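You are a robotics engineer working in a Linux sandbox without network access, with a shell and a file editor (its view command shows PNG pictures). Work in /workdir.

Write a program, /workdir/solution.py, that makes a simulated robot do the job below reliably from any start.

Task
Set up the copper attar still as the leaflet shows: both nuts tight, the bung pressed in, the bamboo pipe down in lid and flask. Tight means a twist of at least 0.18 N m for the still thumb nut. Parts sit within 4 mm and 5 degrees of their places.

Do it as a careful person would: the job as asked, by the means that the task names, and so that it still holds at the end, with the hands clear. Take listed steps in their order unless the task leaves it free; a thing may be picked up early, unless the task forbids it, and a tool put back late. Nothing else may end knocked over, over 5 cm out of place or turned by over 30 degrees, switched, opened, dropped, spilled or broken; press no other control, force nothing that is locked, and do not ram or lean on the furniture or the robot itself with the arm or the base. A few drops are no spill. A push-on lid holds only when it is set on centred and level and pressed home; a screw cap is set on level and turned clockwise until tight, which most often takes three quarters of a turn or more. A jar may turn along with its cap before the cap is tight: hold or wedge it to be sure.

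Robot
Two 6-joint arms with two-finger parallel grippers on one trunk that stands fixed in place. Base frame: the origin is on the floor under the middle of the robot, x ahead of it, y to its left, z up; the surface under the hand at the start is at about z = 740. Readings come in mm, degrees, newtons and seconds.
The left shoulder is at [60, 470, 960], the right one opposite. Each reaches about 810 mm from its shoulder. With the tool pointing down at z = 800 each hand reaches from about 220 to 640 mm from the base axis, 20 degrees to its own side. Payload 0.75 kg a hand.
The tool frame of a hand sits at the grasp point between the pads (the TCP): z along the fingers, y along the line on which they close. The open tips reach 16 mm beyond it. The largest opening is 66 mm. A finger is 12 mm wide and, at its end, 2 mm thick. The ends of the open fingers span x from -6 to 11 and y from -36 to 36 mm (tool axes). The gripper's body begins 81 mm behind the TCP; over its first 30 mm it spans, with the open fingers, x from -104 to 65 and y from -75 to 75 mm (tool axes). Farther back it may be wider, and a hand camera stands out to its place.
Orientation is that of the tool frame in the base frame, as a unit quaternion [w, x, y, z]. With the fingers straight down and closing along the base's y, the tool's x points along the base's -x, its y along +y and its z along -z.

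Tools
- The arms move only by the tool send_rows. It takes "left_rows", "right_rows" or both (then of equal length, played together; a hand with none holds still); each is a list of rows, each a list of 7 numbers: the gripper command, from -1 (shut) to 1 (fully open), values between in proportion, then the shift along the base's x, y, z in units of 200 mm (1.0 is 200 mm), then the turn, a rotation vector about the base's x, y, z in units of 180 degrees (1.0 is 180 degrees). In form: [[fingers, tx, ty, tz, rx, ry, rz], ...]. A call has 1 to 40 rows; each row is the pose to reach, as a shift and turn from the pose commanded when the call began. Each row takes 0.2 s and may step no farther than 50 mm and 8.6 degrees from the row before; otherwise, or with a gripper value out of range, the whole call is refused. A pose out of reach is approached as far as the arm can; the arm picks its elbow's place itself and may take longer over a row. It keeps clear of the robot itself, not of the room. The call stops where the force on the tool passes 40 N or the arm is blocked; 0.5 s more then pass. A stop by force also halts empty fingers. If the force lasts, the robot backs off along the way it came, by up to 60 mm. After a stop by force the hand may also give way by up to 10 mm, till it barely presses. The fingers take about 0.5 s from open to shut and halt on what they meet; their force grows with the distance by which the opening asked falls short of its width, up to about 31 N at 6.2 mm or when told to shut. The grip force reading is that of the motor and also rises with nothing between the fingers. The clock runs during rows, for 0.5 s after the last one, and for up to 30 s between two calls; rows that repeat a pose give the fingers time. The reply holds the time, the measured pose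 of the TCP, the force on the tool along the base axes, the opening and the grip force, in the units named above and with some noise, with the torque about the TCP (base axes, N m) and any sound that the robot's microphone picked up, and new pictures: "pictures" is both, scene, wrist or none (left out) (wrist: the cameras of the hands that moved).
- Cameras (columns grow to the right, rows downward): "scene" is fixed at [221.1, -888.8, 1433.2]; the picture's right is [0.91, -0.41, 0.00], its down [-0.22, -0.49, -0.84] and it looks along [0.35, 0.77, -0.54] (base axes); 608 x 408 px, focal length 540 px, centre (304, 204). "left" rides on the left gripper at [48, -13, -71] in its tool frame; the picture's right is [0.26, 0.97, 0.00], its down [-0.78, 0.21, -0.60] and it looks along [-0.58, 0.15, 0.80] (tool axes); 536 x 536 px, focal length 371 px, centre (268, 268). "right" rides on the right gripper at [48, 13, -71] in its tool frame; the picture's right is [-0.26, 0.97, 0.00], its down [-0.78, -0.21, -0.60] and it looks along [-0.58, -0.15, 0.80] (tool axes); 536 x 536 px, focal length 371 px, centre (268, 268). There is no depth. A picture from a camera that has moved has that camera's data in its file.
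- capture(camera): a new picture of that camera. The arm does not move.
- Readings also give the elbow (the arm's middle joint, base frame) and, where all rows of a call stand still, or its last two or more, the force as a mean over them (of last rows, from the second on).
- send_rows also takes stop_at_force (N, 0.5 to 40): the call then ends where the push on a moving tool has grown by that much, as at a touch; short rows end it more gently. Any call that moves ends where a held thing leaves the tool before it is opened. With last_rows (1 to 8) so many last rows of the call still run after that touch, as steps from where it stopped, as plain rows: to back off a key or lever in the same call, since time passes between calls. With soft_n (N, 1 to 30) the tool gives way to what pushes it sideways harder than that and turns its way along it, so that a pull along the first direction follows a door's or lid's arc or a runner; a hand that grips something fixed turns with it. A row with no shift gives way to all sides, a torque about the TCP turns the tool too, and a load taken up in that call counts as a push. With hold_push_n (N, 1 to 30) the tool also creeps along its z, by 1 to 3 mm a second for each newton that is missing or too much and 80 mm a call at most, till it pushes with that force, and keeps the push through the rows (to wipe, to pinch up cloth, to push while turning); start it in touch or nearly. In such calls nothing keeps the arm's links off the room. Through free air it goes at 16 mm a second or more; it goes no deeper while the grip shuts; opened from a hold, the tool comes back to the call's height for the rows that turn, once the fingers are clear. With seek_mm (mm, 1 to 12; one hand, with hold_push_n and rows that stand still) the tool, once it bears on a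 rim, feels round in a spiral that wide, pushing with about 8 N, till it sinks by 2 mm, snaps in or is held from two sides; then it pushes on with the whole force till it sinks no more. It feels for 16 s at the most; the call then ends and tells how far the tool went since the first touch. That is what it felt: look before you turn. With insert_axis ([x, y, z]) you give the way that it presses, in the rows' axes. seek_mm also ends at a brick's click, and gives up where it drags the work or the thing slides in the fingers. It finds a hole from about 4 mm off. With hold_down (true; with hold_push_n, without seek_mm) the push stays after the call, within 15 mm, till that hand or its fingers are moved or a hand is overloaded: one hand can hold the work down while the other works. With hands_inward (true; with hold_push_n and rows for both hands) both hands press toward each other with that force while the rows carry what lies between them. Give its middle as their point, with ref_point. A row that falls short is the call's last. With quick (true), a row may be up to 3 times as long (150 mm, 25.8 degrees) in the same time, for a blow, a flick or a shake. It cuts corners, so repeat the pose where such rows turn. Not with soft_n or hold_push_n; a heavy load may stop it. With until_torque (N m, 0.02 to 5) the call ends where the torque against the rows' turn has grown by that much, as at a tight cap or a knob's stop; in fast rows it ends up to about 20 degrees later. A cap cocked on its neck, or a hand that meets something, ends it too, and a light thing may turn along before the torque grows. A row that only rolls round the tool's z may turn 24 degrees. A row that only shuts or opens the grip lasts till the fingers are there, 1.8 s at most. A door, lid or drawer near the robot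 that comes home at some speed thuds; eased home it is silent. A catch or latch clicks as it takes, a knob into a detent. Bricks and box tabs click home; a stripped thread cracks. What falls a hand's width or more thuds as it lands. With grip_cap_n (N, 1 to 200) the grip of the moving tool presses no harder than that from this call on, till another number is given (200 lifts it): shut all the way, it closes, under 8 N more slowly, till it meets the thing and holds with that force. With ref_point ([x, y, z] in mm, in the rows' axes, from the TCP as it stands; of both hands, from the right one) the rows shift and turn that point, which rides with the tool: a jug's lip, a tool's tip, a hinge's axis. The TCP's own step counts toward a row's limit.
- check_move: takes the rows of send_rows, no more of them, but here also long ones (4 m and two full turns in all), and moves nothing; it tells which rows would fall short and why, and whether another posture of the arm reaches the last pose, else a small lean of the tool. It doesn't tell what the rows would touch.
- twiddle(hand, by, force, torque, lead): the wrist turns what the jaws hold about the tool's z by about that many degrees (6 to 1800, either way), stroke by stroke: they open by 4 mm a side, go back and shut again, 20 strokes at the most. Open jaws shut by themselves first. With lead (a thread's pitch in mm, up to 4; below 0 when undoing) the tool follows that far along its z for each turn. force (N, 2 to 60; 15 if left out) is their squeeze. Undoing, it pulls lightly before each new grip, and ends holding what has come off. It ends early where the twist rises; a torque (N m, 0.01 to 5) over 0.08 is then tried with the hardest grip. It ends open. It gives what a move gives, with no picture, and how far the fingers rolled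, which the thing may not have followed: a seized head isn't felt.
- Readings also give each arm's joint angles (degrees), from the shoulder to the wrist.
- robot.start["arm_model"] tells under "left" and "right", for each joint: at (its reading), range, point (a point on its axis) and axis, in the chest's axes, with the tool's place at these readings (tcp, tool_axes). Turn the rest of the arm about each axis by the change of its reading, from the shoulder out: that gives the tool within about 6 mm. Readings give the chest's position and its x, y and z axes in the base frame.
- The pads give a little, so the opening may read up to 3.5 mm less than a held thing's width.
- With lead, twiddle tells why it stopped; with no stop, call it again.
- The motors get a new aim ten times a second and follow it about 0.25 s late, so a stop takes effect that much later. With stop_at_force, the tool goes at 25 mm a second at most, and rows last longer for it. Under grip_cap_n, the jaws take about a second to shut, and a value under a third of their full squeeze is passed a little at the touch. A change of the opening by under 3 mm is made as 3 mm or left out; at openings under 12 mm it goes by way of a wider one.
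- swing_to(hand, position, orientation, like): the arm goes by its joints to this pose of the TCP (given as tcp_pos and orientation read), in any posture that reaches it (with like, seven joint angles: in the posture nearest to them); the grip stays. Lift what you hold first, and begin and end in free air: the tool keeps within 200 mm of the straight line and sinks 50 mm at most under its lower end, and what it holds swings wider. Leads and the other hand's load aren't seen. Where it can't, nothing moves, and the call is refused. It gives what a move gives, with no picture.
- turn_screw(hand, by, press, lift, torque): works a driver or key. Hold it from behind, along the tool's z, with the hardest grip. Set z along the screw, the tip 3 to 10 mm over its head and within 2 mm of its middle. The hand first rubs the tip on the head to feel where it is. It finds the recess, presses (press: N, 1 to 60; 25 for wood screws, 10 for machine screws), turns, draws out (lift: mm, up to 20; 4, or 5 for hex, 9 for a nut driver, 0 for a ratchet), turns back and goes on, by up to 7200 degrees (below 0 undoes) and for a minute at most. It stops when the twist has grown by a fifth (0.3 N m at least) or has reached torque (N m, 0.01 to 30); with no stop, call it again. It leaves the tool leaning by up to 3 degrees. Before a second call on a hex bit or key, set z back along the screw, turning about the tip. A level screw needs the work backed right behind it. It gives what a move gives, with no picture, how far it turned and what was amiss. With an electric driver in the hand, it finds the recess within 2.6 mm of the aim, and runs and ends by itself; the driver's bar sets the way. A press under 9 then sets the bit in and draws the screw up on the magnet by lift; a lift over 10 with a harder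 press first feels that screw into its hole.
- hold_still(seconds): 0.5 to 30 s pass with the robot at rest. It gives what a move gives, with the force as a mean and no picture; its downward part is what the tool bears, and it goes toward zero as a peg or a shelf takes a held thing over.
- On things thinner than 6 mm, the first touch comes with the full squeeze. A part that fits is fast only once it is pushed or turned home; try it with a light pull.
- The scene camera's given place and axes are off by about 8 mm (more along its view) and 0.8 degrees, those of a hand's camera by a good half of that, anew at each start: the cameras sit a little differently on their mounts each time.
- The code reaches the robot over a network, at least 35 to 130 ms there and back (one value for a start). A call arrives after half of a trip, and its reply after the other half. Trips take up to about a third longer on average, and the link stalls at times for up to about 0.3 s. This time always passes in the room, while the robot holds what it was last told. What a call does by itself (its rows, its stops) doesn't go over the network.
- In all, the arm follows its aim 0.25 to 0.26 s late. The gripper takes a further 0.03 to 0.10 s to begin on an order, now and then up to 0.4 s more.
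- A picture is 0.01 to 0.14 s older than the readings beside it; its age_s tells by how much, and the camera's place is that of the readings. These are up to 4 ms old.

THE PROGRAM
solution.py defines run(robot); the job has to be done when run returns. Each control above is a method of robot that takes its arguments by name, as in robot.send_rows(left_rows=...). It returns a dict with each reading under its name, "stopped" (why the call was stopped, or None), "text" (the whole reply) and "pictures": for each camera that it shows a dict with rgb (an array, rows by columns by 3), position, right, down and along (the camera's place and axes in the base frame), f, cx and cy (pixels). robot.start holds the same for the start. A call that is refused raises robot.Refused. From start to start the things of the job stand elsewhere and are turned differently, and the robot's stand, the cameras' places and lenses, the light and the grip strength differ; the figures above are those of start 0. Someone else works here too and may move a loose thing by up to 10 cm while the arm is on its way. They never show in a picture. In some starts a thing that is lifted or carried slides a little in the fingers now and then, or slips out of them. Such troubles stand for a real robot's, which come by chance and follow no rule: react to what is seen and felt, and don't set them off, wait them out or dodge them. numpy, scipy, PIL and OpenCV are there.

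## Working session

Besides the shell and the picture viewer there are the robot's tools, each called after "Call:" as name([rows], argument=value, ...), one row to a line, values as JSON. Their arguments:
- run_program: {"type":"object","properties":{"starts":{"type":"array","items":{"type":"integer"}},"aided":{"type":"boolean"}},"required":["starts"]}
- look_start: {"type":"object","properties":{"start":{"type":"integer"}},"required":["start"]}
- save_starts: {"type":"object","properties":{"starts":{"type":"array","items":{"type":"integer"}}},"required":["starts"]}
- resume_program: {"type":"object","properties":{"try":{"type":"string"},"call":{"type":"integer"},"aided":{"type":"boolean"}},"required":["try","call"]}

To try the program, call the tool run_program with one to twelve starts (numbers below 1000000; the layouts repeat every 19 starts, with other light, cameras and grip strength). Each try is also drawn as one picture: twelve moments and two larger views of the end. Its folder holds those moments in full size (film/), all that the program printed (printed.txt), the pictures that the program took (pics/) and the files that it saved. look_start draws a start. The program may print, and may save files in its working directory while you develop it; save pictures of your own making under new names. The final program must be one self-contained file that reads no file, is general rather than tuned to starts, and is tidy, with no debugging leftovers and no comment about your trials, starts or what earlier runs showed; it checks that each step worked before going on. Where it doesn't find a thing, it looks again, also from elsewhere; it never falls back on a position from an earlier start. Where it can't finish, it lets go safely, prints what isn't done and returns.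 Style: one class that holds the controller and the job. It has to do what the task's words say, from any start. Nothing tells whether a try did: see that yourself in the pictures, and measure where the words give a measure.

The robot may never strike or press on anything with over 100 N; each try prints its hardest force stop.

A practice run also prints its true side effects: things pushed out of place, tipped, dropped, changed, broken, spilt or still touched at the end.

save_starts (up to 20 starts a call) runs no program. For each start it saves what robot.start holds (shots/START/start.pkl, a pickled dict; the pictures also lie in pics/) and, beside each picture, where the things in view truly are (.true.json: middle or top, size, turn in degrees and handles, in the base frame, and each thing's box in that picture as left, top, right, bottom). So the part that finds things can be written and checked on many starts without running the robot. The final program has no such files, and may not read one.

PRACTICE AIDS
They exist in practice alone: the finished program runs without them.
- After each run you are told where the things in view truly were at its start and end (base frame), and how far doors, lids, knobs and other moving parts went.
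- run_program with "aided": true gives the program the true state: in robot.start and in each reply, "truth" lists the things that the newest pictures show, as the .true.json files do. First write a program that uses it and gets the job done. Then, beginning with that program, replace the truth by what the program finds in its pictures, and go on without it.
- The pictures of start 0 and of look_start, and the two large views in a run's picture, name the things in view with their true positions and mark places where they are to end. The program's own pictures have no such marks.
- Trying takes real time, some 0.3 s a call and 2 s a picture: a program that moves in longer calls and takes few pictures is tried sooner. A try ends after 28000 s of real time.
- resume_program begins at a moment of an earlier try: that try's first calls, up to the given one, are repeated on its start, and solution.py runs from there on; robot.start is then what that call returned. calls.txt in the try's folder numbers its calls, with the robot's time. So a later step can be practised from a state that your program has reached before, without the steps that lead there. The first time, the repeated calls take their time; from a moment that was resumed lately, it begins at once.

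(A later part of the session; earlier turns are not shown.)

```bash
cd /workdir; cat src/g_class_see.py
```

```text
    # ------------------------------------------------------------ seeing

    def photograph(self, arm):
        picture = self.robot.capture(camera=arm.name)["pictures"][arm.name]
        if arm.mount is None:
            arm.mount = arm.nominal = inverse(self.read_pose(arm)) @ camera_pose(picture)
        joints = joint_angles(arm.side, camera_pose(picture) @ inverse(arm.nominal))
        view = Record(arm=arm, joints=joints, gap=self.reading(arm, "finger_gap"), rgb=picture["rgb"],
                      lens=np.array([picture["f"], picture["cx"] - 0.5, picture["cy"] - 0.5]),
                      blinds=self.limbs(self.other(arm)), distances={})
        if arm.grey is not None:
            self.develop(view)
        return view

    @staticmethod
    def develop(view):
        """Adds what the searches work on; the colour flags are 0 where the fingers hide the scene."""
        view.image = cv2.GaussianBlur(16 * np.sqrt(view.rgb.astype(np.float32)), (0, 0), 0.7)
        view.flags = colour_flags(view.rgb, view.arm.grey) * ~finger_mask(view.arm.mount, view)

    def camera(self, view):
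        return self.tool(view.arm, view.joints) @ view.arm.mount

    def calibrate_camera(self, arm):
        """Finds how the camera sits on the hand, from the fingers against the wall."""
        fits = []
        for place in FACING_WALL:
            self.travel(arm, reach_pose(arm.side, *place))
            views = []
            for opening in (20, 43, 66):
                self.set_fingers(arm, opening)
                views.append(self.photograph(arm))
            fits.append(fit_mount(views, arm.mount))
            if fits[-1][1] > 0.85:
                break
        arm.mount = max(fits, key=lambda fit: fit[1])[0]
        arm.lens, arm.window = views[-1].lens, np.uint8(~finger_mask(arm.mount, views[-1]))

    def survey(self, arm, aside=0):
        """Pictures of the arm's half of the table, from many sides."""
        views = []
        for swing, *place in SURVEY:
            pose = reach_pose(arm.side, swing + aside, *place)[None]
            if self.hand_clearance(arm, self.free_room(), pose, self.solve(arm, pose))[0] == MARGINS[-1]:
                arm.opening = 66
                self.travel(arm, pose[0])
                views.append(self.photograph(arm))
        return views

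    def edges_in(self, view, name, border=-4):
        """The points of a thing's outline that a picture should show, a few pixels apart."""
        thing, camera = self.things[name], self.camera(view)
        eye, turned_by = camera[:3, 3], thing.pose[:3, :3].T
        points, tangents, outward, colours, rim = outline(thing.shape, apply(inverse(thing.pose), eye))
        points = apply(thing.pose, points)
        local = apply(inverse(camera), points)
        pixels, scale = project(view.lens, local), view.lens[0] / np.maximum(local[:, Z], 1)
        use = (local[:, Z] > 20) & (abs(pixels - view.lens[1:]) < view.lens[1:] + border).all(axis=1)
        use = np.flatnonzero(use & (np.arange(len(use)) * 0.618 % 1 < scale * EDGE_STEP / 2.5))
        if border < 0 and len(use):
            use = use[sample(view.flags, pixels[use, None])[:, 0] > 0]
        for other in (*self.things.values(), *view.blinds):
            to_eye = eye - points[use]
            use = use[first_hit(other, points[use], unit(to_eye)) > length(to_eye)]
        normals = edge_normals(view.lens, local[use], tangents[use] @ turned_by @ camera[:3, :3])
        inward = -(normals * local[use, :2]).sum(axis=1) / local[use, Z]
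        slopes = np.c_[normals, inward] @ camera[:3, :3].T * scale[use, None]
        sign = np.where((slopes * (outward[use] @ turned_by)).sum(axis=1) < 0, -1, 1)[:, None]
        return Record(points=points[use], pixels=pixels[use], normals=normals * sign, slopes=slopes * sign,
                      colours=colours[use], rim=rim[use], scale=scale[use], count=len(use))

    def match(self, view, name, reach):
        """How far the picture's edges lie from a thing's outline, and the weight of each finding."""
        seen = self.edges_in(view, name, reach if reach > 10 else -4)
        if seen.count < 8:
            return seen, np.zeros(seen.count), np.zeros(seen.count)
        if reach > 10:
            moved, score = best_shift(view.flags, seen, reach)
            return seen, seen.normals @ moved, np.full(seen.count, max(score - 0.2, 0) / seen.count)
        offsets, found = find_edges(view.image, seen.pixels, seen.normals, reach, 5, view.flags, seen.colours)
        return seen, offsets, found * np.where(seen.rim, 1, 0.5) / (2 + 0.5 * seen.scale ** 2)

    def agreement(self, views, *names):
        """The share of the things' outlines that the pictures show where they should be."""
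        agreeing, total = 0, 5
        for view, name in itertools.product(views, names):
            seen, offsets, weights = self.match(view, name, 4)
            worth = np.where(seen.rim, 1, 0.3)
            agreeing += worth[(weights > 0) & (abs(offsets) < 0.8 + 0.5 * seen.scale)].sum()
            total += worth.sum()
        return agreeing / total

    def group(self, names, spread, frame=None):
        """Things that a fit moves as one, by about this spread along and round the frame's axes."""
        first = self.things[names[0]]
        if frame is None:
            frame = shift(*apply(first.pose, first.shape.middle))
            spread = spread * (1, 1, 1, 1, 1, first.shape.period > 0 or lean(first.pose) > 15)
        return Record(names=names, spread=np.array(spread, float), frame=frame)

    def fit(self, views, groups, reaches, calibrate=False):
        """Moves groups of things, and if asked the arms' errors, till outlines lie on the pictures' edges."""
        spread = np.concatenate([ARM_ERROR_SPREAD * calibrate] * 2 + [group.spread for group in groups])
        state = np.zeros(len(spread))
        state[:36] = np.concatenate([arm.error / ARM_ERROR_SPREAD for arm in self.arms])
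        for reach in reaches:
            rows = []
            for view, (k, group) in itertools.product(views, enumerate(groups)):
                arm, first = view.arm, 18 * (view.arm.side < 0)
                screws = np.vstack([joint_screws(arm.side, view.joints + arm.error[:6]),
                                    frame_screws(shift(*shoulder(arm.side))),
                                    frame_screws(self.tool(arm, view.joints))])
                for name in group.names:
                    seen, offsets, weights = self.match(view, name, reach)
                    pull = np.c_[seen.slopes, np.cross(seen.points, seen.slopes)]
                    slopes = np.zeros((seen.count, len(spread)))
                    slopes[:, first:first + 18] = -pull @ screws.T
                    slopes[:, 36 + 6 * k:42 + 6 * k] = pull @ frame_screws(group.frame).T
                    rows.append((slopes * spread, offsets, weights))
            step = robust_step(*map(np.concatenate, zip(*rows)), state, max(0.6, reach / 5))
            state += step
            step *= spread
            for arm, change in zip(self.arms, step[:36].reshape(2, 18)):
                arm.error = arm.error + change
                arm.foot, arm.tip = about(shoulder(arm.side), motion(arm.error[6:12])), motion(arm.error[12:])
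            for group, change in zip(groups, step[36:].reshape(-1, 6)):
                moved = group.frame @ motion(change) @ inverse(group.frame)
                group.frame = moved @ group.frame
                for name in group.names:
                    self.things[name].pose = moved @ self.things[name].pose

    def strays(self, view, name, poses, limit):
        """For each of many poses, how far a thing's outline strays from the picture's edges."""
        seen = self.edges_in(view, name)
        if seen.count < 8:
            return 0
        use = np.arange(0, seen.count, 1 + seen.count // 160)
        own = apply(inverse(self.things[name].pose), seen.points[use])
        pixels = project(view.lens, carried(inverse(self.camera(view)) @ poses, own))
        column, row = np.clip(pixels + 0.5, 0, len(view.rgb) - 1).astype(int).transpose(2, 0, 1)
        facing = np.round(np.arctan2(*seen.normals[use].T[::-1]) * 8 / np.pi).astype(int) % 8
        apart = np.zeros(row.shape)
        for colours in set(seen.colours[use]):
            if colours not in view.distances:
                view.distances[colours] = edge_distances(view, colours)
            those = seen.colours[use] == colours
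            apart[:, those] = view.distances[colours][facing[those], row[:, those], column[:, those]]
        costs = np.where(sample(view.flags, pixels) > 0, np.minimum(apart / (1.5 + limit * seen.scale[use]), 1), 0.7)
        return costs @ np.where(seen.rim[use], 1, 0.5)

    def hunt(self, views, group):
        """Searches widely round a group's pose, in ever narrower rounds of random trials."""
        chance, kept = np.random.default_rng(0), np.zeros((30, 6))
        starts = {name: self.things[name].pose for name in group.names}
        for width in 0.65 ** np.arange(8):
            trials = np.vstack([kept, np.repeat(kept, 80, axis=0) + chance.normal(size=(2400, 6)) * width])
            moves = np.tile(SAME, (len(trials), 1, 1))
            moves[:, :3, 3] = trials[:, :3] * group.spread[:3]
            moves[:, :3, :3] = Rotation.from_rotvec(trials[:, 3:] * group.spread[3:], degrees=True).as_matrix()
            moves = group.frame @ moves @ inverse(group.frame)
            costs = length(trials) + sum(self.strays(view, name, moves @ starts[name], 6 * width)
                                         for view in views for name in starts)
            kept = trials[np.argsort(costs)[:30]]
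            for name, start in starts.items():
                self.things[name].pose = moves[costs.argmin()] @ start

    def refit(self, views, names, spread, frame=None):
        """Fits things that have probably stayed put, but may have moved as one; tells how well they then show."""
        def place(poses):
            for name, pose in zip(names, poses):
                self.things[name].pose = pose

        starts, results = [self.things[name].pose for name in names], []
        for freedom in (0.1, 1, 3):
            place(starts)
            if freedom >= 1:
                self.hunt(views, self.group(names, spread * freedom, frame))
            self.fit(views, [self.group(names, spread * 0.15, frame)], (4, 3, 3))
            results.append((self.agreement(views, *names) - 0.03 * min(freedom, 2),
                            [self.things[name].pose for name in names]))
            score, poses = max(results, key=lambda result: result[0])
            if freedom >= 1 and score > SURE - 0.1:
                break
        DEBUG and print("  " + names[0], [round(float(r[0]), 2) for r in results], end="")
        place(poses)
        return score

    def suppose(self, name, pose):
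        self.things[name] = Record(shape=shape_of(name), pose=pose)

    def likely_poses(self, views, name, attitudes, count):
        """Where on the table the pictures' colours fit a thing's ground plan, in any of the attitudes."""
        shape, layers = shape_of(name), {}
        cameras = [inverse(self.camera(view)) for view in views]
        yaws = turn(Z, np.arange(0, shape.period or 1, 5))
        poses = [yaw @ attitude for attitude in attitudes for yaw in yaws]
        best, which = np.zeros(VOTE_CELLS, np.float32), np.zeros(VOTE_CELLS, int)
        for k, pose in enumerate(poses):
            score = np.zeros(VOTE_CELLS, np.float32)
            marks = plan_marks(shape, pose)
            for colour, height, inside, outside in marks:
                if (colour, height) not in layers:
                    layers[colour, height] = colour_layer(views, cameras, colour, TABLE + height)
                for (i, j), add in ((inside, np.add), (outside, np.subtract)):
                    add(score, layers[colour, height][i:i + VOTE_CELLS[0], j:j + VOTE_CELLS[1]], out=score)
            score /= len(marks)
            which[score > best] = k
            best = np.maximum(best, score)
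        peaks = np.argwhere((best == cv2.dilate(best, np.ones((9, 9), np.uint8))) & (best > 0.06))
        peaks = sorted(peaks, key=lambda peak: -best[tuple(peak)])[:count]
        return [shift(*VOTE_CORNER + VOTE_CELL * peak, TABLE) @ poses[which[tuple(peak)]] for peak in peaks]

    def find_landmark(self, views, name):
        """A rough place for a large thing, from pictures whose cameras may be degrees off."""
        guesses = []
        for view in views[::2]:
            guesses += [pose for pose in self.likely_poses([view], name, [SAME], 1)
                        if all(length(difference(pose, guess)) > 40 for guess in guesses)]

        def support(pose):
            self.suppose(name, pose)
            scores = (best_shift(view.flags, self.edges_in(view, name, 50), 50)[1] for view in views)
            return 0 if self.overlaps(name, 0.5) else sum(score ** 2 for score in scores)

        if guesses:
            self.suppose(name, max(guesses, key=support))

    def overlaps(self, name, share):
        """Whether a thing's middle is nearer to another's than this share of their sizes."""
        thing = self.things[name]
        return any(length((apply(other.pose, other.shape.middle) - apply(thing.pose, thing.shape.middle))[:2])
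                   < share * 2 * min(other.shape.radius, thing.shape.radius)
                   for other in self.things.values() if other is not thing)

    def calibrate_arms(self, views):
        """Finds the joints' true zeros, as those with which all pictures agree on the landmarks."""
        for arm in self.arms:
            own = [view for view in views if view.arm is arm]
            table = [(x, y, TABLE) for x in range(260, 640, 12) for y in range(-560, 561, 12)]
            greys = np.vstack([sample(view.rgb * ~finger_mask(arm.mount, view)[..., None],
                                      project(view.lens, apply(inverse(self.camera(view)), table))[None])[0]
                               for view in own])
            arm.grey = table_grey(greys[greys.min(axis=1) > 0])
            for view in own:
                self.develop(view)
        for name in LANDMARKS:
            self.find_landmark(views, name)
        self.fit(views, [self.group([name], SLIDING) for name in self.things], (60, 30, 14, 8, 5), calibrate=True)

    def gaps_under(self, name):
        """How far a part's lower points are above what is under them."""
        cloud = apply(self.things[name].pose, shape_of(name).points)
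        feet = cloud[cloud[:, Z] <= np.percentile(cloud[:, Z], 40)]
        return np.min([feet[:, Z] - TABLE] + [first_hit(thing, feet + 9 * UP, np.broadcast_to(PLUMB, feet.shape)) - 9
                                              for other, thing in self.things.items() if other != name], axis=0)

    def credibility(self, views, name):
        """Less than 1 where a loose part would rest on nothing, lack its colour, or be the other nut."""
        if name not in SEATS or name in (*self.built, "pipe") or self.near_seat(name):
            return 1.0
        knobs = [apply(self.things[nut].pose, KNOB) for nut in NUTS if nut in self.things]
        if name in NUTS and len(knobs) == 2 and length(knobs[0] - knobs[1]) < 10:
            return 0.0
        tinted = [True]
        for view in views:
            seen = self.edges_in(view, name)
            if seen.count:
                tinted += list(sample(view.flags, (seen.pixels - 2 * seen.normals)[None])[0] & seen.colours > 0)
        gaps = self.gaps_under(name)
        unrest = max(gaps.min(), -np.percentile(gaps, 15))
        return np.interp(unrest, (2.5, 7), (1, 0.5)) * np.interp(np.mean(tinted), (0.15, 0.35), (0.5, 1))

    def best_pose(self, views, name, guesses, spread, reaches, enough=1.0):
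        """Fits a thing from each guess and keeps the best; tells how well that agrees with the pictures."""
        best, best_pose = 0.0, None
        for guess in guesses:
            self.suppose(name, guess)
            before, score = -1.0, 0.25
            while score > before + 0.05:
                self.fit(views, [self.group([name], spread)], reaches)
                before, score = score, self.agreement(views, name)
                if score > SURE:
                    break
            score *= self.credibility(views, name)
            if best_pose is None or score > best:
                best, best_pose = score, self.things[name].pose
            if best > enough:
                break
        if best_pose is not None:
            self.suppose(name, best_pose)
        return best

    def best_views(self, views, name):
        return sorted(views, key=lambda view: -self.edges_in(view, name).count)[:4]

    def lying_poses(self, views, name, spots):
        """The ways in which a part may lie close to any of these poses, the likeliest first, going by edges."""
        shape, found = shape_of(name), []
        steps = np.linspace(-0.7, 0.7, 17) * shape.radius
        shifts = np.array([shift(x, y) for x in steps for y in steps])
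        for spot in spots:
            self.suppose(name, spot)
            showing = self.best_views(views, name)
            place = shift(*apply(spot, shape.middle)[:2], apply(spot, shape.points)[:, Z].min())
            for yaw, attitude in itertools.product(range(0, shape.period or 1, 10), tipped_attitudes(shape)):
                self.suppose(name, place @ turn(Z, yaw) @ attitude)
                poses = shifts @ self.things[name].pose
                costs = np.zeros(len(poses))
                for view in showing:
                    costs += self.strays(view, name, poses, shape.radius / 10)
                found.append((costs.min() - np.median(costs), poses[costs.argmin()]))
        return [pose for _, pose in sorted(found, key=lambda pair: pair[0])]

    def find_attitude(self, views, name):
        """Tries a nut every way up, where it lies; tells how well the best way shows, and the best other one."""
        thing, views = self.things[name], self.best_views(views, name)
        tips = [SAME, turn(Y, 180)] + [turn(Z, yaw) @ turn(Y, tilt) for tilt in (47, 95) for yaw in range(0, 360, 20)]
        for _ in range(2):
            knob, fits = apply(self.things[name].pose, KNOB), []
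            for tip in tips:
                score = self.best_pose(views, name, [shift(*knob) @ tip @ shift(*-KNOB)], TUMBLING, (12, 7, 5, 3))
                fits.append((score, self.things[name].pose))
            score, best = max(fits, key=lambda fit: fit[0] + 0.04 * (lean(fit[1]) < 20))
            self.suppose(name, best)
            if length(apply(best, KNOB) - knob) < 3:
                break
        rival = max(other * (lean(inverse(best) @ pose) > 30) for other, pose in fits)
        if lean(best) < 20:
            upright = shift(*apply(best, thing.shape.middle) - thing.shape.middle)
            score = self.best_pose(views, name, [upright], SLIDING + PERCHED, (4, 3))
        return score, rival

    def find(self, views, name, fallen=False):
        """Searches the pictures for a thing anywhere on the table; tells whether it was found."""
        self.things.pop(name, None)
        heights, shape, results = self.free_room()[0], shape_of(name), [(0.0, SAME)]

        def has_room(pose):
            cloud = apply(pose, shape.points)
            return (self.outlying[map_cells(cloud)].min() < 80 and cloud[:, Z].min() > TABLE - 8
                    and (cloud[:, Z] < heights[map_cells(cloud)] - 5).mean() < 0.3)

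        def places(attitudes, count):
            return list(filter(has_room, self.likely_poses(views, name, attitudes, 200)))[:count]

        def attempt(guesses, spread, reaches):
            for guess in guesses:
                score = self.best_pose(views, name, [guess], spread, reaches)
                if name in NUTS and score > 0.2:
                    score = self.find_attitude(views, name)[0]
                results.append((score * (1 if has_room(self.things[name].pose) else 0.6), self.things[name].pose))
                if results[-1][0] > SURE:
                    return True
            return False

        flips = turn(Z, [0, 180] if shape.period == 360 else [0])
        standing = places([shift(z=z) for z in STANDS_AT.get(name, (0,))], 4 if name in NUTS else 8)
        upright = [pose @ flip for pose in standing for flip in flips]
        if not attempt(upright, SLIDING + PERCHED * (name in NUTS), (8, 4)) and fallen:
            spots = [spot for height in (0, PLATE)
                     for spot in places([shift(z=height) @ pose for pose in (SAME, *tipped_attitudes(shape))], 4)]
            anywhere = []
            if name == "sieve":  # tilted steel mirrors the table, so its colour doesn't tell where it is
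                anywhere = [shift(x, y, TABLE) for x in range(190, 830, 70) for y in range(-665, 666, 70)]
            lying = filter(has_room, self.lying_poses(views, name, [*spots, *filter(has_room, anywhere)]))
            attempt([*itertools.islice(lying, 12), *spots], TUMBLING, (10, 7, 4))
        score, pose = max(results, key=lambda result: result[0])
        self.suppose(name, pose @ about(shape.middle, DOWN) if name == "ring" and lean(pose) > 90 else pose)
        if score < SEEN:
            del self.things[name]
        return score >= SEEN

    def viewpoints(self, arm, name, taken, elevation, farther):
        """Tool poses from which the arm can look at a thing, and how much each would show."""
        thing = self.things[name]
        middle = apply(thing.pose, thing.shape.middle)
        ahead = middle - shoulder(arm.side)
        facing = shift(*middle) @ turn(Z, np.degrees(np.arctan2(ahead[Y], ahead[X])))
        poses = np.array([facing @ turn(X, roll) @ turn(Y, -tilt) @ turn(Z, yaw) @ DOWN
                          @ shift(*-apply(arm.mount, np.multiply(sight, distance + farther + thing.shape.radius)))
                          for roll in (-20, 0, 20) for tilt in (-20, 0, 15, 30, 45)
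                          for yaw in (-150, -100, -60, -30, 0, 30, 60, 100, 150)
                          for distance in (120, 170, 260) for sight in (UP, (0, -0.28, 0.96))])
        joints = self.solve(arm, poses)
        poses, joints = poses[joint_room(joints) > 0], joints[joint_room(joints) > 0]
        if not len(poses):
            return []
        eyes = (poses @ arm.mount)[:, :3, 3]
        points = apply(thing.pose, thing.shape.points[::1 + len(thing.shape.points) // 60])
        rays = unit(eyes[:, None] - points).reshape(-1, 3)
        shown = sample(arm.window, project(arm.lens, carried(inverse(poses @ arm.mount), points))).ravel() > 0
        for other in (*self.things.values(), *self.limbs(self.other(arm))):
            if other is not thing:
                shown &= np.isinf(first_hit(other, np.tile(points, (len(eyes), 1)), rays))
        directions = unit(eyes - middle)
        worth = shown.reshape(len(eyes), len(points)).mean(axis=1) - length(eyes - middle) / 700
        worth -= abs(directions[:, Z] - np.sin(np.radians(elevation))) + abs(joints - arm.aim).max(axis=1) / 1000
        for view in taken:
            worth -= 0.5 * np.maximum(0, 1 - length(directions - unit(self.camera(view)[:3, 3] - middle)) / 0.9)
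        maps = self.free_room(beside=self.other(arm) if self.other(arm).held else None)
        clear = self.hand_clearance(arm, maps, poses, joints) == MARGINS[-1]
        return [(value, arm, pose) for value, pose in zip(worth[clear], poses[clear])]

    def look_at(self, name, views, count=1, elevation=55, farther=0):
        """Adds close pictures of a thing's place, each from a new side."""
        for _ in range(count):
            choices = [choice for arm in self.arms if not arm.held
                       for choice in self.viewpoints(arm, name, views, elevation, farther)]
            if choices:
                _, arm, pose = max(choices, key=lambda choice: choice[0] - 0.1 * choice[1].parked)
                arm.opening = 66
                self.travel(arm, pose)
                views = views + [self.photograph(arm)]
        return views

    def take_stock(self):
        """Calibrates cameras and arms, and finds everything on the table."""
        views = []
        for arm in self.arms:
            self.swing(arm, self.solve(arm, reach_pose(arm.side, *PARKED)))
        for arm in reversed(self.arms):
            self.calibrate_camera(arm)
            views += self.survey(arm)
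        self.calibrate_arms(views)
        self.things = {}
        for name in [name for name in SHAPES if name != "nut"]:
            self.find(views, name)
        self.fit(views, [self.group([name], SLIDING) for name in self.things], (6, 4, 3), calibrate=True)
        for name in NUTS:
            self.find(views, name)
        missing = [name for name in ("stove", *SEATS) if name not in self.things]
        if missing:
            views += [view for arm in self.arms for view in self.survey(arm, 14)]
            for name in missing:
                self.find(views, name, fallen=name in SEATS)
        if "stove" not in self.things:
            raise RuntimeError("the stove isn't to be seen")
        self.outlying = distance_from([thing for name, thing in self.things.items() if name != "leaflet"])

    def look_closely(self, name):
        """Checks a thing's pose from two sides, or more while a nut's is in doubt; tells whether it is there."""
        views = self.look_at(name, [], 2, 40)
        if name not in NUTS or self.near_seat(name):
            return self.refit(views, [name], IN_SEAT) * self.credibility(views, name) > SEEN + 0.1
        score, rival = self.find_attitude(views, name)
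        for elevation in (65, 35):
            if SEEN < score < rival + 0.1:
                views = self.look_at(name, views, 1, elevation)
                score, rival = self.find_attitude(views, name)
        DEBUG and print("  attitude %.2f rival %.2f views %d" % (score, rival, len(views)), np.round(self.things[name].pose[:3, 2], 2))
        return score > SEEN + 0.1

    def locate(self, name):
        """Finds a part again: where it was last, then round about, then on the whole table."""
        if name in self.things:
            if self.look_closely(name):
                return
            if self.find(self.look_at(name, [], 3, 70, 150), name, fallen=True) and self.look_closely(name):
                return
        self.searches += 1
        views = [view for arm in self.arms for view in self.survey(arm, 17 * self.searches % 29 - 10)]
        if not (self.find(views, name, fallen=True) and self.look_closely(name)):
            self.things.pop(name, None)
            raise RuntimeError(f"the {name} isn't to be seen")
```

```bash
cd /workdir; cat src/h_class_work.py
```

```text
    # ------------------------------------------------------------ planning

    def posture_costs(self, arm, maps, poses, stroke, opening):
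        """How awkward each tool pose is, with a straight stroke upward from it (inf: impossible)."""
        joints, costs = self.solve(arm, poses), np.full(poses.shape[:-2], np.inf)
        room = np.minimum(joint_room(joints), joint_room(self.solve(arm, shift(z=stroke) @ poses)))
        tilt = lean(poses @ DOWN)
        able = (room > -1.5) & (tilt < 62)
        costs[able] = (tilt[able] / 22) ** 2 + crowding(maps, poses[able], arm.body, opening)
        costs[able] += 20 / (1 + np.maximum(room[able], 0)) + 40 * np.maximum(-room[able], 0)
        costs[able] += np.where(clearance(maps, forearm_points(poses[able], joints[able])) < 10, np.inf, 0)
        return costs

    def grasp_costs(self, name, maps, poses, stroke):
        """Posture costs of a part's grasps, by arm, grip, tilt and yaw."""
        return np.array([[self.posture_costs(arm, maps, tools, stroke, hold.opening)
                          for tools, hold in zip(poses, grips_of(name))] for arm in self.arms])

    def seat_pose(self, name):
        under = SEATS[name].base
        base = self.things[under].pose if under in self.built else self.seat_pose(under)
        if name == "flask":
            base = shift(*(base - self.things["stove"].pose)[:3, 3]) @ self.things["stove"].pose
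        if name == "pipe":
            span = (base[:3, 3] - apply(self.things["lid"].pose, 50 * UP)) * (1, 1, 0)
            base = shift(*base[:3, 3] - span / 2) @ turn(Z, np.degrees(np.arctan2(span[Y], span[X])))
        return base @ SEATS[name].at

    def free_spots(self, name, maps):
        """Places on the table with room to set a part down, spread over what the arms reach."""
        if name == "pipe":
            return [self.things["rack"].pose @ shift(z=STANDS_AT[name][0])] if "rack" in self.things else []
        room = CELL * cv2.distanceTransform(np.uint8((self.outlying < 16) & (maps[0] < TABLE + 1)), cv2.DIST_L2, 5)
        needed = length(shape_of(name).points[:, :2]).max() + 10
        spots = []
        for x, y in itertools.product((230, 390), range(-560, 560, 160)):
            block_of = np.stack(np.meshgrid(x + np.arange(0, 160, 8), y + np.arange(0, 160, 8)), axis=-1).reshape(-1, 2)
            spare = np.minimum(room[map_cells(block_of)], block_of[:, X] - 190) - needed
            if spare.max() > 0:
                spots.append(shift(*block_of[np.minimum(spare, 50).argmax()], TABLE))
        return spots

    def lying_spots(self, name, maps):
        """Poses on free table in which a part lies as it does now, turned this way and that."""
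        thing = self.things[name]
        grid = itertools.product((280, 400, 520), range(-480, 481, 120), range(0, 360, 45))
        poses = np.array([shift(x, y, TABLE) @ turn(Z, yaw) for x, y, yaw in grid]) @ resting(thing.shape, thing.pose)
        cells = map_cells(carried(poses, thing.shape.points))
        return poses[((self.outlying[cells] < 16) & (maps[-1][cells] < TABLE + 1)).all(axis=1)]

    def plan(self, name, aside=False, change=None):
        """Chooses arm and grasp for taking a part to its seat, or to a spot from where that works better.

        With a change, the part is only to be moved by that much where it is.
        """
        thing, maps = self.things[name], self.free_room(name)
        if not thing.shape.period:
            level = np.cross(UP, thing.pose[:3, Z]) @ thing.pose[:3, :3]
            thing.pose = thing.pose @ turn(Z, np.degrees(np.arctan2(level[Y], level[X])))
        grasps, own = grasps_of(name)
        own += sum(5 * (abs(lean(grasps @ DOWN) - tilt) < 8) for tilt in self.failed_tilts[name])
        period = thing.shape.period
        picking = own + self.grasp_costs(name, maps, thing.pose @ grasps, 40)
        if change is None:
            seated = shift(z=SEATS[name].short) @ self.seat_pose(name)
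            placing = best_by_symmetry(self.grasp_costs(name, maps, seated @ grasps, SEATS[name].top + HOVER), period)
        else:
            placing = self.grasp_costs(name, self.free_room(name, *self.built), change @ thing.pose @ grasps, 40)
        placing[:, [hold.rake != 0 for hold in grips_of(name)]] = np.inf
        options = [] if aside else [(picking + placing, None)]
        if aside or change is None and (picking + placing).min() > picking.min() + placing.min() + 5:
            for spot in self.free_spots(name, maps):
                there = self.grasp_costs(name, maps, spot @ grasps, 40)
                for yaw in range(0, period % 360 or 1, 10):
                    turned_there = np.roll(there, -yaw // 10, axis=-1)
                    onward = (own + turned_there + placing).min() - own.min() + 4
                    options.append((picking + best_by_symmetry(turned_there, period) + onward, spot @ turn(Z, yaw)))
        if period and lean(thing.pose) > 30 and all(costs.min() > picking.min() + 100 for costs, _ in options):
            for spot in self.lying_spots(name, maps):
                there = self.grasp_costs(name, maps, spot @ grasps, 40)
                options.append((picking + there + (own + there + placing).min(), spot))
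        costs, spot = min(options, key=lambda option: option[0].min(), default=(picking + np.inf, None))
        choice = np.unravel_index(costs.argmin(), costs.shape)
        plans = [Record(arm=self.arms[choice[0]], hold=grips_of(name)[choice[1]],
                        grasp=grasps[choice[1:]], source=thing.pose, spot=spot, cost=costs.min())]
        if not period and lean(thing.pose) > 30 and costs.min() > RIGHTING_COST:
            plans += self.righting_plans(name, maps)
        best = min(plans, key=lambda plan: plan.cost)
        if np.isinf(best.cost):
            raise RuntimeError(f"no grasp takes the {name} to its place")
        return best

    def righting_plans(self, name, maps):
        """Grasps on a round part that has fallen over, each with a spot to set it down as nearly upright as may be."""
        thing, with_it, plans = self.things[name], self.free_room(), []
        attitudes = np.array([resting(thing.shape, turn(X, slant) @ turn(Z, spin * side))
                              for slant in range(0, 130, 15) for spin in (60, 90, 120) for side in BOTH])
        spots = np.reshape([spot @ turn(Z, yaw) @ attitudes
                            for spot in self.free_spots(name, maps) for yaw in range(0, 360, 30)], (-1, 4, 4))
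        for arm, hold, tilt in itertools.product(self.arms, grips_of(name), range(0, 360, 10)):
            grasps = turn(Z, GRIP_YAWS) @ hold.at @ shift(z=2.5) @ turn(Y, tilt) @ HANGING
            picking = hold.cost + self.posture_costs(arm, with_it, thing.pose @ grasps, 40, hold.opening)
            if len(spots) and not hold.rake and np.isfinite(picking.min()):
                there = self.posture_costs(arm, maps, spots @ grasps[0], 40, hold.opening) + 0.6 * lean(spots)
                plans.append(Record(arm=arm, hold=hold, grasp=grasps[picking.argmin()], source=thing.pose,
                                    spot=spots[there.argmin()], cost=RIGHTING_COST + picking.min() + there.min()))
        return plans

    # ------------------------------------------------------------ handling

    def confirm(self, arm, name):
        """Looks at a part from where the hand is, and corrects its place unless other things hide it."""
        view, before = self.photograph(arm), self.things[name].pose
        if self.best_pose([view], name, [before], SLIDING, (10, 6, 4)) < SEEN:
            self.things[name].pose = before
            if self.edges_in(view, name).count > 30:
                raise RuntimeError(f"the {name} isn't where it was")

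    def approach(self, name, plan):
        plan.arm.plan, plan.arm.opening = plan, 66
        self.travel(plan.arm, shift(z=40) @ self.things[name].pose @ plan.grasp)
        self.confirm(plan.arm, name)

    def take_hold(self, name, plan):
        arm = plan.arm
        self.approach(name, plan)
        arm.opening = plan.hold.opening
        self.lower(arm, self.things[name].pose @ plan.grasp, 6, FINGERTIPS, 2)
        self.confirm(arm, name)
        self.straddle(arm, self.things[name].pose @ plan.grasp, 0.8)
        self.set_fingers(arm, plan.hold.width + 3)
        self.set_fingers(arm, 0)
        self.check_grip(arm, name, plan.hold)
        in_hand = inverse(self.tool(arm)) @ self.things[name].pose
        centring = plan.hold.rake - apply(in_hand @ plan.grasp, FINGERTIPS)[:, Y].mean()
        arm.held, arm.in_hand = name, shift(y=centring) @ in_hand

    def pick(self, name, plan):
        self.take_hold(name, plan)
        self.rise(plan.arm, 40, 5)
        self.check_grip(plan.arm, name, plan.hold)

    def check_grip(self, arm, name, hold):
        if abs(self.reading(arm, "finger_gap") + 1.5 - hold.width) > 4.5:
            raise RuntimeError(f"the {name} isn't in the fingers")

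    def let_go(self, arm, opening=0.0):
        gap = self.reading(arm, "finger_gap")
        arm.held = None
        self.set_fingers(arm, gap + 4)
        self.set_fingers(arm, max(opening, gap + 10))
        self.rise(arm, 50)

    def stack(self, name, without=None):
        """A part, with those that shift along with it."""
        mates = [part for stack in STACKS if name in stack for part in stack]
        return [name] + [part for part in mates if part in self.built and part not in (name, without)]

    def track(self, views, name, spread):
        """Sees where a part of the closed pot is now; the others have slid along with it."""
        before = self.things[name].pose
        score = self.refit(views, [name], spread)
        moved = (self.things[name].pose - before)[:2, 3]
        if score < SEEN + 0.1 or length(moved) > 3 * spread[X]:
            self.things[name].pose = before
            raise RuntimeError(f"the {name} isn't where it was")
        for part in {*self.stack("pot"), "lid"} - {name}:
            self.things[part].pose = shift(*moved) @ self.things[part].pose

    def follow_lid(self):
        """Takes the closed pot's pose from its lid, which shows far better."""
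        pot = self.things["pot"].pose
        moved = facing_like(self.things["lid"].pose @ inverse(SEATS["lid"].at), pot) @ inverse(pot)
        for name in self.stack("pot"):
            self.things[name].pose = moved @ self.things[name].pose
        self.things["ring"].pose = self.seat_pose("ring")

    def fit_base(self, views, name):
        """Sees where the things are that a part goes onto."""
        if name in (*NUTS, "pipe"):
            self.track(views, "lid", NUDGED)
            self.follow_lid()
        self.refit(views, self.stack(SEATS[name].base, name), NUDGED / 4 if name in NUTS else NUDGED)

    def measure(self, arm, at_seat=True):
        """Sees, with each camera at hand, where the held part and what it goes onto truly are."""
        views = [self.photograph(each) for each in self.arms if not each.parked]
        name, tool = arm.held, self.tool(arm)
        if at_seat:
            self.fit_base(views, name)
        score = self.refit(views, [name], IN_FINGERS, tool @ shift(*FINGERTIPS.mean(axis=0)))
        if score < SEEN + (0.15 if name in NUTS else -0.1):
            raise RuntimeError(f"the {name} doesn't show in the fingers")
        arm.in_hand = inverse(tool) @ self.things[name].pose

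    def handiest(self, arm, goal, stroke, opening):
        """Of the turns that leave the held part the same at its goal, the one that suits the arm best."""
        spins = turn(Z, np.arange(0, 360, shape_of(arm.held).period or 5))
        maps = self.free_room(arm.held)
        poses = goal @ spins @ inverse(arm.in_hand)
        costs = np.min([self.posture_costs(arm, maps, shift(z=short) @ poses, stroke, opening) + 5 * short
                        for short in (0, 2, 4)], axis=0)
        if np.isinf(costs.min()):
            raise RuntimeError(f"the {arm.held} sits too awkwardly in the fingers")
        return spins[costs.argmin()]

    def set_down(self, arm, spot):
        name, opening = arm.held, arm.plan.hold.opening
        spot = spot @ self.handiest(arm, spot, HOVER, opening)
        tool = spot @ inverse(arm.in_hand)
        self.travel(arm, shift(z=HOVER + 10) @ tool)
        self.check_grip(arm, name, arm.plan.hold)
        self.lower(arm, tool, 3, FINGERTIPS, 3)
        self.lower(arm, tool, -5, FINGERTIPS)
        self.let_go(arm, opening)
        self.things[name].pose = spot

    def near_seat(self, name):
        if "stove" not in self.things or SEATS[name].base not in self.built:
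            return False
        sideways, height, _ = self.misfit(name)
        return sideways < 6 and -SEATS[name].sunk - 5 < height < SEATS[name].gate - 2

    def misfit(self, name):
        """How far a part is from its seat: sideways, in height, and by its lean."""
        offset = inverse(self.seat_pose(name)) @ self.things[name].pose
        keys = SEATS[name].keys
        sideways = length((apply(offset, keys)[:, None] - keys)[..., :2]).min(axis=1).max()
        return sideways, (apply(offset, keys) - keys)[:, Z].mean(), lean(offset)

    def sits(self, name, short=0.0, within=3.5):
        sideways, height, slant = self.misfit(name)
        DEBUG and print("  misfit %.1f z%.1f t%.1f" % (sideways, height, slant))
        return sideways < within and -3 - SEATS[name].sunk < height < short + 2.5 and slant < 4.5

    def put_in(self, name, plan):
        """Threads the held part into its seat, and keeps hold of it till it is seen to be there.

        The other hand's camera watches, from a new side for each try.
        """
        arm, place = plan.arm, SEATS[name]
        hover, spin, views = place.top + HOVER, None, []

        def goal():
            return self.seat_pose(name) @ spin @ inverse(arm.in_hand)

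        def in_reach():
            heights = place.short, place.gate
            return spin is not None and all(self.reaches(arm, shift(z=height) @ goal(), 8) for height in heights)

        def down_to(height, *precision):
            return self.lower(arm, goal(), height, apply(arm.in_hand, place.keys), *precision)

        for _ in range(6):
            if not in_reach():
                spin = self.handiest(arm, shift(z=place.short) @ self.seat_pose(name), hover, plan.hold.opening)
                self.travel(arm, shift(z=hover) @ goal())
                self.check_grip(arm, name, plan.hold)
                views = self.look_at(name, [Record(arm=arm, joints=arm.aim), *views[1:]], elevation=25)
            self.measure(arm)
            if not in_reach():
                continue
            if place.play < 2:
                down_to(place.gate + 9, 1.5, 6)
                self.measure(arm)
            height = down_to(place.gate + 2.5, 0.4 * place.play, 2.5, place.gate - 1)
            if height < place.gate + 4.5:
                height = down_to(place.short, 1.2 if place.play > 1 or place.short else np.inf)
            if name in NUTS and height > place.proud + 2.5:
                self.feel_for_hole(arm)
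            self.check_grip(arm, name, plan.hold)
            self.measure(arm)
            if self.sits(name, max(place.proud, place.short)):
                return
            self.rise(arm, hover - self.misfit(name)[1] + 4, 5)
            spin = None
        raise RuntimeError(f"the {name} doesn't go into its seat")

    def inspect(self, name, proud):
        """Looks at a part that has been let go; tells whether it is in its seat."""
        views = self.look_at(name, [self.photograph(arm) for arm in self.arms if not arm.parked])
        if name == "lid":
            self.track(views, name, NUDGED)
        self.fit_base(views, name)
        score = self.refit(views, [name], IN_SEAT)
        return self.sits(name, proud) and score > SEEN

    def stroke_for(self, name, lowest):
        """The arm and the grasps, in turning order, that make the best stroke on a nut at this place.

        The fingers' flanks keep well clear of the spout, since rubbing on it feels like a tight nut.
        """
        maps, options = self.free_room(name), []
        flanks = np.array([point for point in finger_points(NUT_OPENING - 6) if point[Z] < 0])
        for arm, tilt, skew in itertools.product(self.arms, np.arange(-45, 46, 2.5), (0, -10, 10, -15, 15, -20, 20)):
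            slanted = shift(z=10.5 - skew ** 2 / 300) @ turn(X, skew) @ turn(Y, -tilt) @ HANGING
            grasps = turn(Z, -np.arange(0, 360, STROKE_STEP)) @ slanted
            poses = shift(*lowest) @ grasps
            costs = self.posture_costs(arm, maps, poses, 5, NUT_OPENING) + abs(tilt) / 5 + skew ** 2 / 20
            able = np.isfinite(costs)
            costs[able] += 2 * crowding(maps, poses[able], flanks, NUT_OPENING)
            joints = self.solve(arm, poses)
            costs[abs(joints - np.roll(joints, 1, axis=0)).max(axis=1) > 3 * STROKE_STEP] = np.inf
            for first in np.flatnonzero(np.isfinite(costs)):
                order = (first + np.arange(280 // STROKE_STEP)) % len(costs)
                total = np.maximum.accumulate(costs[order])[1:] + 800 / STROKE_STEP / np.arange(1, len(order))
                options.append((total.min(), arm, grasps[order[:total.argmin() + 2]]))
        cost, *choice = min(options, key=lambda option: option[0], default=[np.inf])
        if np.isinf(cost):
            raise RuntimeError(f"no hand can turn the {name}")
        return choice

    def clearest(self, arm, name, poses):
        """The first of the tool poses from which the lid hides least of a nut."""
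        points = apply(self.things[name].pose, 1.3 * shape_of(name).points[::5])
        sights = ((pose @ arm.mount)[:3, 3] - points for pose in poses)
        hidden = [first_hit(self.things["lid"], points, unit(sight)) < length(sight) for sight in sights]
        return np.sum(hidden, axis=1).argmin()

    def screw(self, name, turns):
        """Turns a nut clockwise, stroke by stroke, till it has had so many turns in all or is tight.

        Once it has got on, it ends early where the fingers slip off or the pot slides out of their reach.
        """
        nut, thread = self.things[name], self.threads[name]
        arm, stroke = self.stroke_for(name, nut.pose[:3, 3] - UP * max(self.misfit(name)[1], 0))

        def poses():
            return shift(*nut.pose[:3, 3]) @ stroke

        def swing_back(first, last):
            self.follow(arm, [arm.aim, *self.solve(arm, poses()[steps_between(first, last)])])

        at = watch = self.clearest(arm, name, poses())
        arm.opening, seen_at, begun = 44, -1.0, thread.turns
        self.travel(arm, shift(z=25) @ poses()[watch])
        self.track([self.photograph(arm)], name, ON_STUD)
        self.lower(arm, poses()[watch], 1, FINGERTIPS, 1.8)
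        while thread.turns < turns and not self.is_tight(name):
            if thread.turns > min(seen_at + 0.4, FEWEST_TURNS):
                swing_back(at, watch)
                self.track([self.photograph(arm)], name, ON_STUD)
                at, seen_at = watch, thread.turns
                if thread.turns > begun and joint_room(self.solve(arm, poses())).min() < -1.9:
                    break
            if at:
                swing_back(at, 0)
            try:
                self.straddle(arm, shift(z=1) @ poses()[0], 1.8)
                at = self.turn_once(arm, name, poses()[:2 + int(360 * (turns - thread.turns) / STROKE_STEP)])
            except RuntimeError:
                DEBUG and print(" SLIP", self.robot.n)
                if thread.turns == begun:
                    raise
                break
            DEBUG and print(" end#%d %.2f" % (self.robot.n, thread.turns), np.round(self.tool(arm)[:3, 3] - poses()[at][:3, 3], 1), self.reading(arm, "finger_gap"), np.round(nut.pose[:3, 3], 1))
            arm.opening = NUT_OPENING + max(0, 10 - lean(stroke[0] @ DOWN) / 3)
        self.let_go(arm, arm.opening)

    def turn_once(self, arm, name, poses):
        """Grips a nut and turns it through the poses, feeling its twist; tells at which pose it ended.

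        The twist is the torque reading, less what that showed while the nut ran freely. A nut that
        resists works its way out of the fingers, so the stroke ends there for a new grip. A twist
        that sets in only in mid-stroke may be the hand rubbing, and counts only after ample turns.
        """
        thread, path, at, twist = self.threads[name], self.solve(arm, poses), 0, 0.0
        while at < len(path) - 1 and twist < 0.75 * TIGHT:
            piece = path[at + 1:at + (4 if thread.turns > EASY_TURNS else 13)]
            trying = thread.turns > (AMPLE_TURNS if at else FEWEST_TURNS)
            arm.opening = NUT_SQUEEZE
            self.follow(arm, [arm.aim] * (1 + trying) + list(piece), rest=0)
            self.check_grip(arm, name, GRIPS["nut"][0])
            at += len(piece)
            thread.turns += len(piece) * STROKE_STEP / 360
            thread.torques.append(self.reading(arm, "torque")[Z])
            twist = thread.torques[-1] - np.median(thread.torques)
            if trying:
                thread.excess += max(twist - TIGHT, 0)
            DEBUG and print(" %.2f" % thread.torques[-1], end="")
        return at

    def is_tight(self, name):
        """Whether a nut that is down has borne more than the twist asked for: once by far, or time and again."""
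        return self.threads[name].excess > 0.6 * TIGHT

    def on_stove(self, name):
        """Where a part stands along and across the stove."""
        return (inverse(self.things["stove"].pose) @ self.things[name].pose)[:2, 3]

    def see_pot(self):
        """Sees where the closed pot and its spout are on the stove: it can slide on its lugs and rock about them."""
        views = self.look_at("pot", [], 2, 35)
        for name in ("ring", "lid"):
            self.things[name].pose = self.seat_pose(name)
        self.refit(views, ["stove"], NUDGED)
        self.refit(views, ["lid", "pot", "ring"], ROCKED, self.things["pot"].pose @ shift(*LUGS.mean(axis=0)))
        self.refit(views, ["lid"], NUDGED)
        self.follow_lid()
        for name in self.stack("pot")[1:]:
            self.things[name].pose = self.seat_pose(name)
        for name in NUTS:
            self.refit(views, [name], ON_STUD)
        return np.mean([self.on_stove(name) for name in NUTS], axis=0), self.on_stove("lid")

    def see_receiver(self):
        """Sees where spout, tub and flask stand on the stove."""
        for name in ("tub", "flask", "bung"):
            self.things[name].pose = self.seat_pose(name)
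        views = self.look_at("flask", self.look_at("lid", [], 1, 50, 60), 2, 45, 30)
        for names in (["stove"], ["lid"], ["tub"], self.stack("flask")):
            if self.refit(views, names, NUDGED) < SEEN + 0.1 and self.refit(views, names, 2 * IN_SEAT) < SEEN:
                raise RuntimeError(f"the {names[0]} isn't where it was")
        return [self.on_stove(name) for name in ("lid", "tub", "flask")]

    def nudge(self, name, change, lift, keys=np.zeros((1, 3))):
        """Lifts a part a little in its seat and changes its pose, with its key points on a straight way.

        Where it doesn't come down again, it is taken back towards where it was.
        """
        plan = self.plan(name, change=change)
        arm = plan.arm
        self.take_hold(name, plan)
        start, keys = self.tool(arm), apply(arm.in_hand, keys)
        middle = shift(*keys.mean(axis=0))
        ends = start @ middle, change @ start @ middle
        if lift:
            self.lower(arm, start, lift, keys, 2.5, lift - 1.5)
            way = shift(z=lift) @ self.between(*ends, 6) @ inverse(middle)
            self.follow(arm, self.solve(arm, way) + arm.aim - self.solve(arm, shift(z=lift) @ start))
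        for share, height in ((1, lift), (0.5, 2 * lift), (0, 2 * lift)):
            goal = partway(*ends, share) @ inverse(middle)
            if lift:
                self.lower(arm, goal, height, keys, 1.2)
            if self.lower(arm, goal, 0, keys, 0.6) < 3:
                break
        self.let_go(arm, plan.hold.opening)

    def along_stove(self, way):
        return shift(*self.things["stove"].pose[:2, :2] @ way)
```

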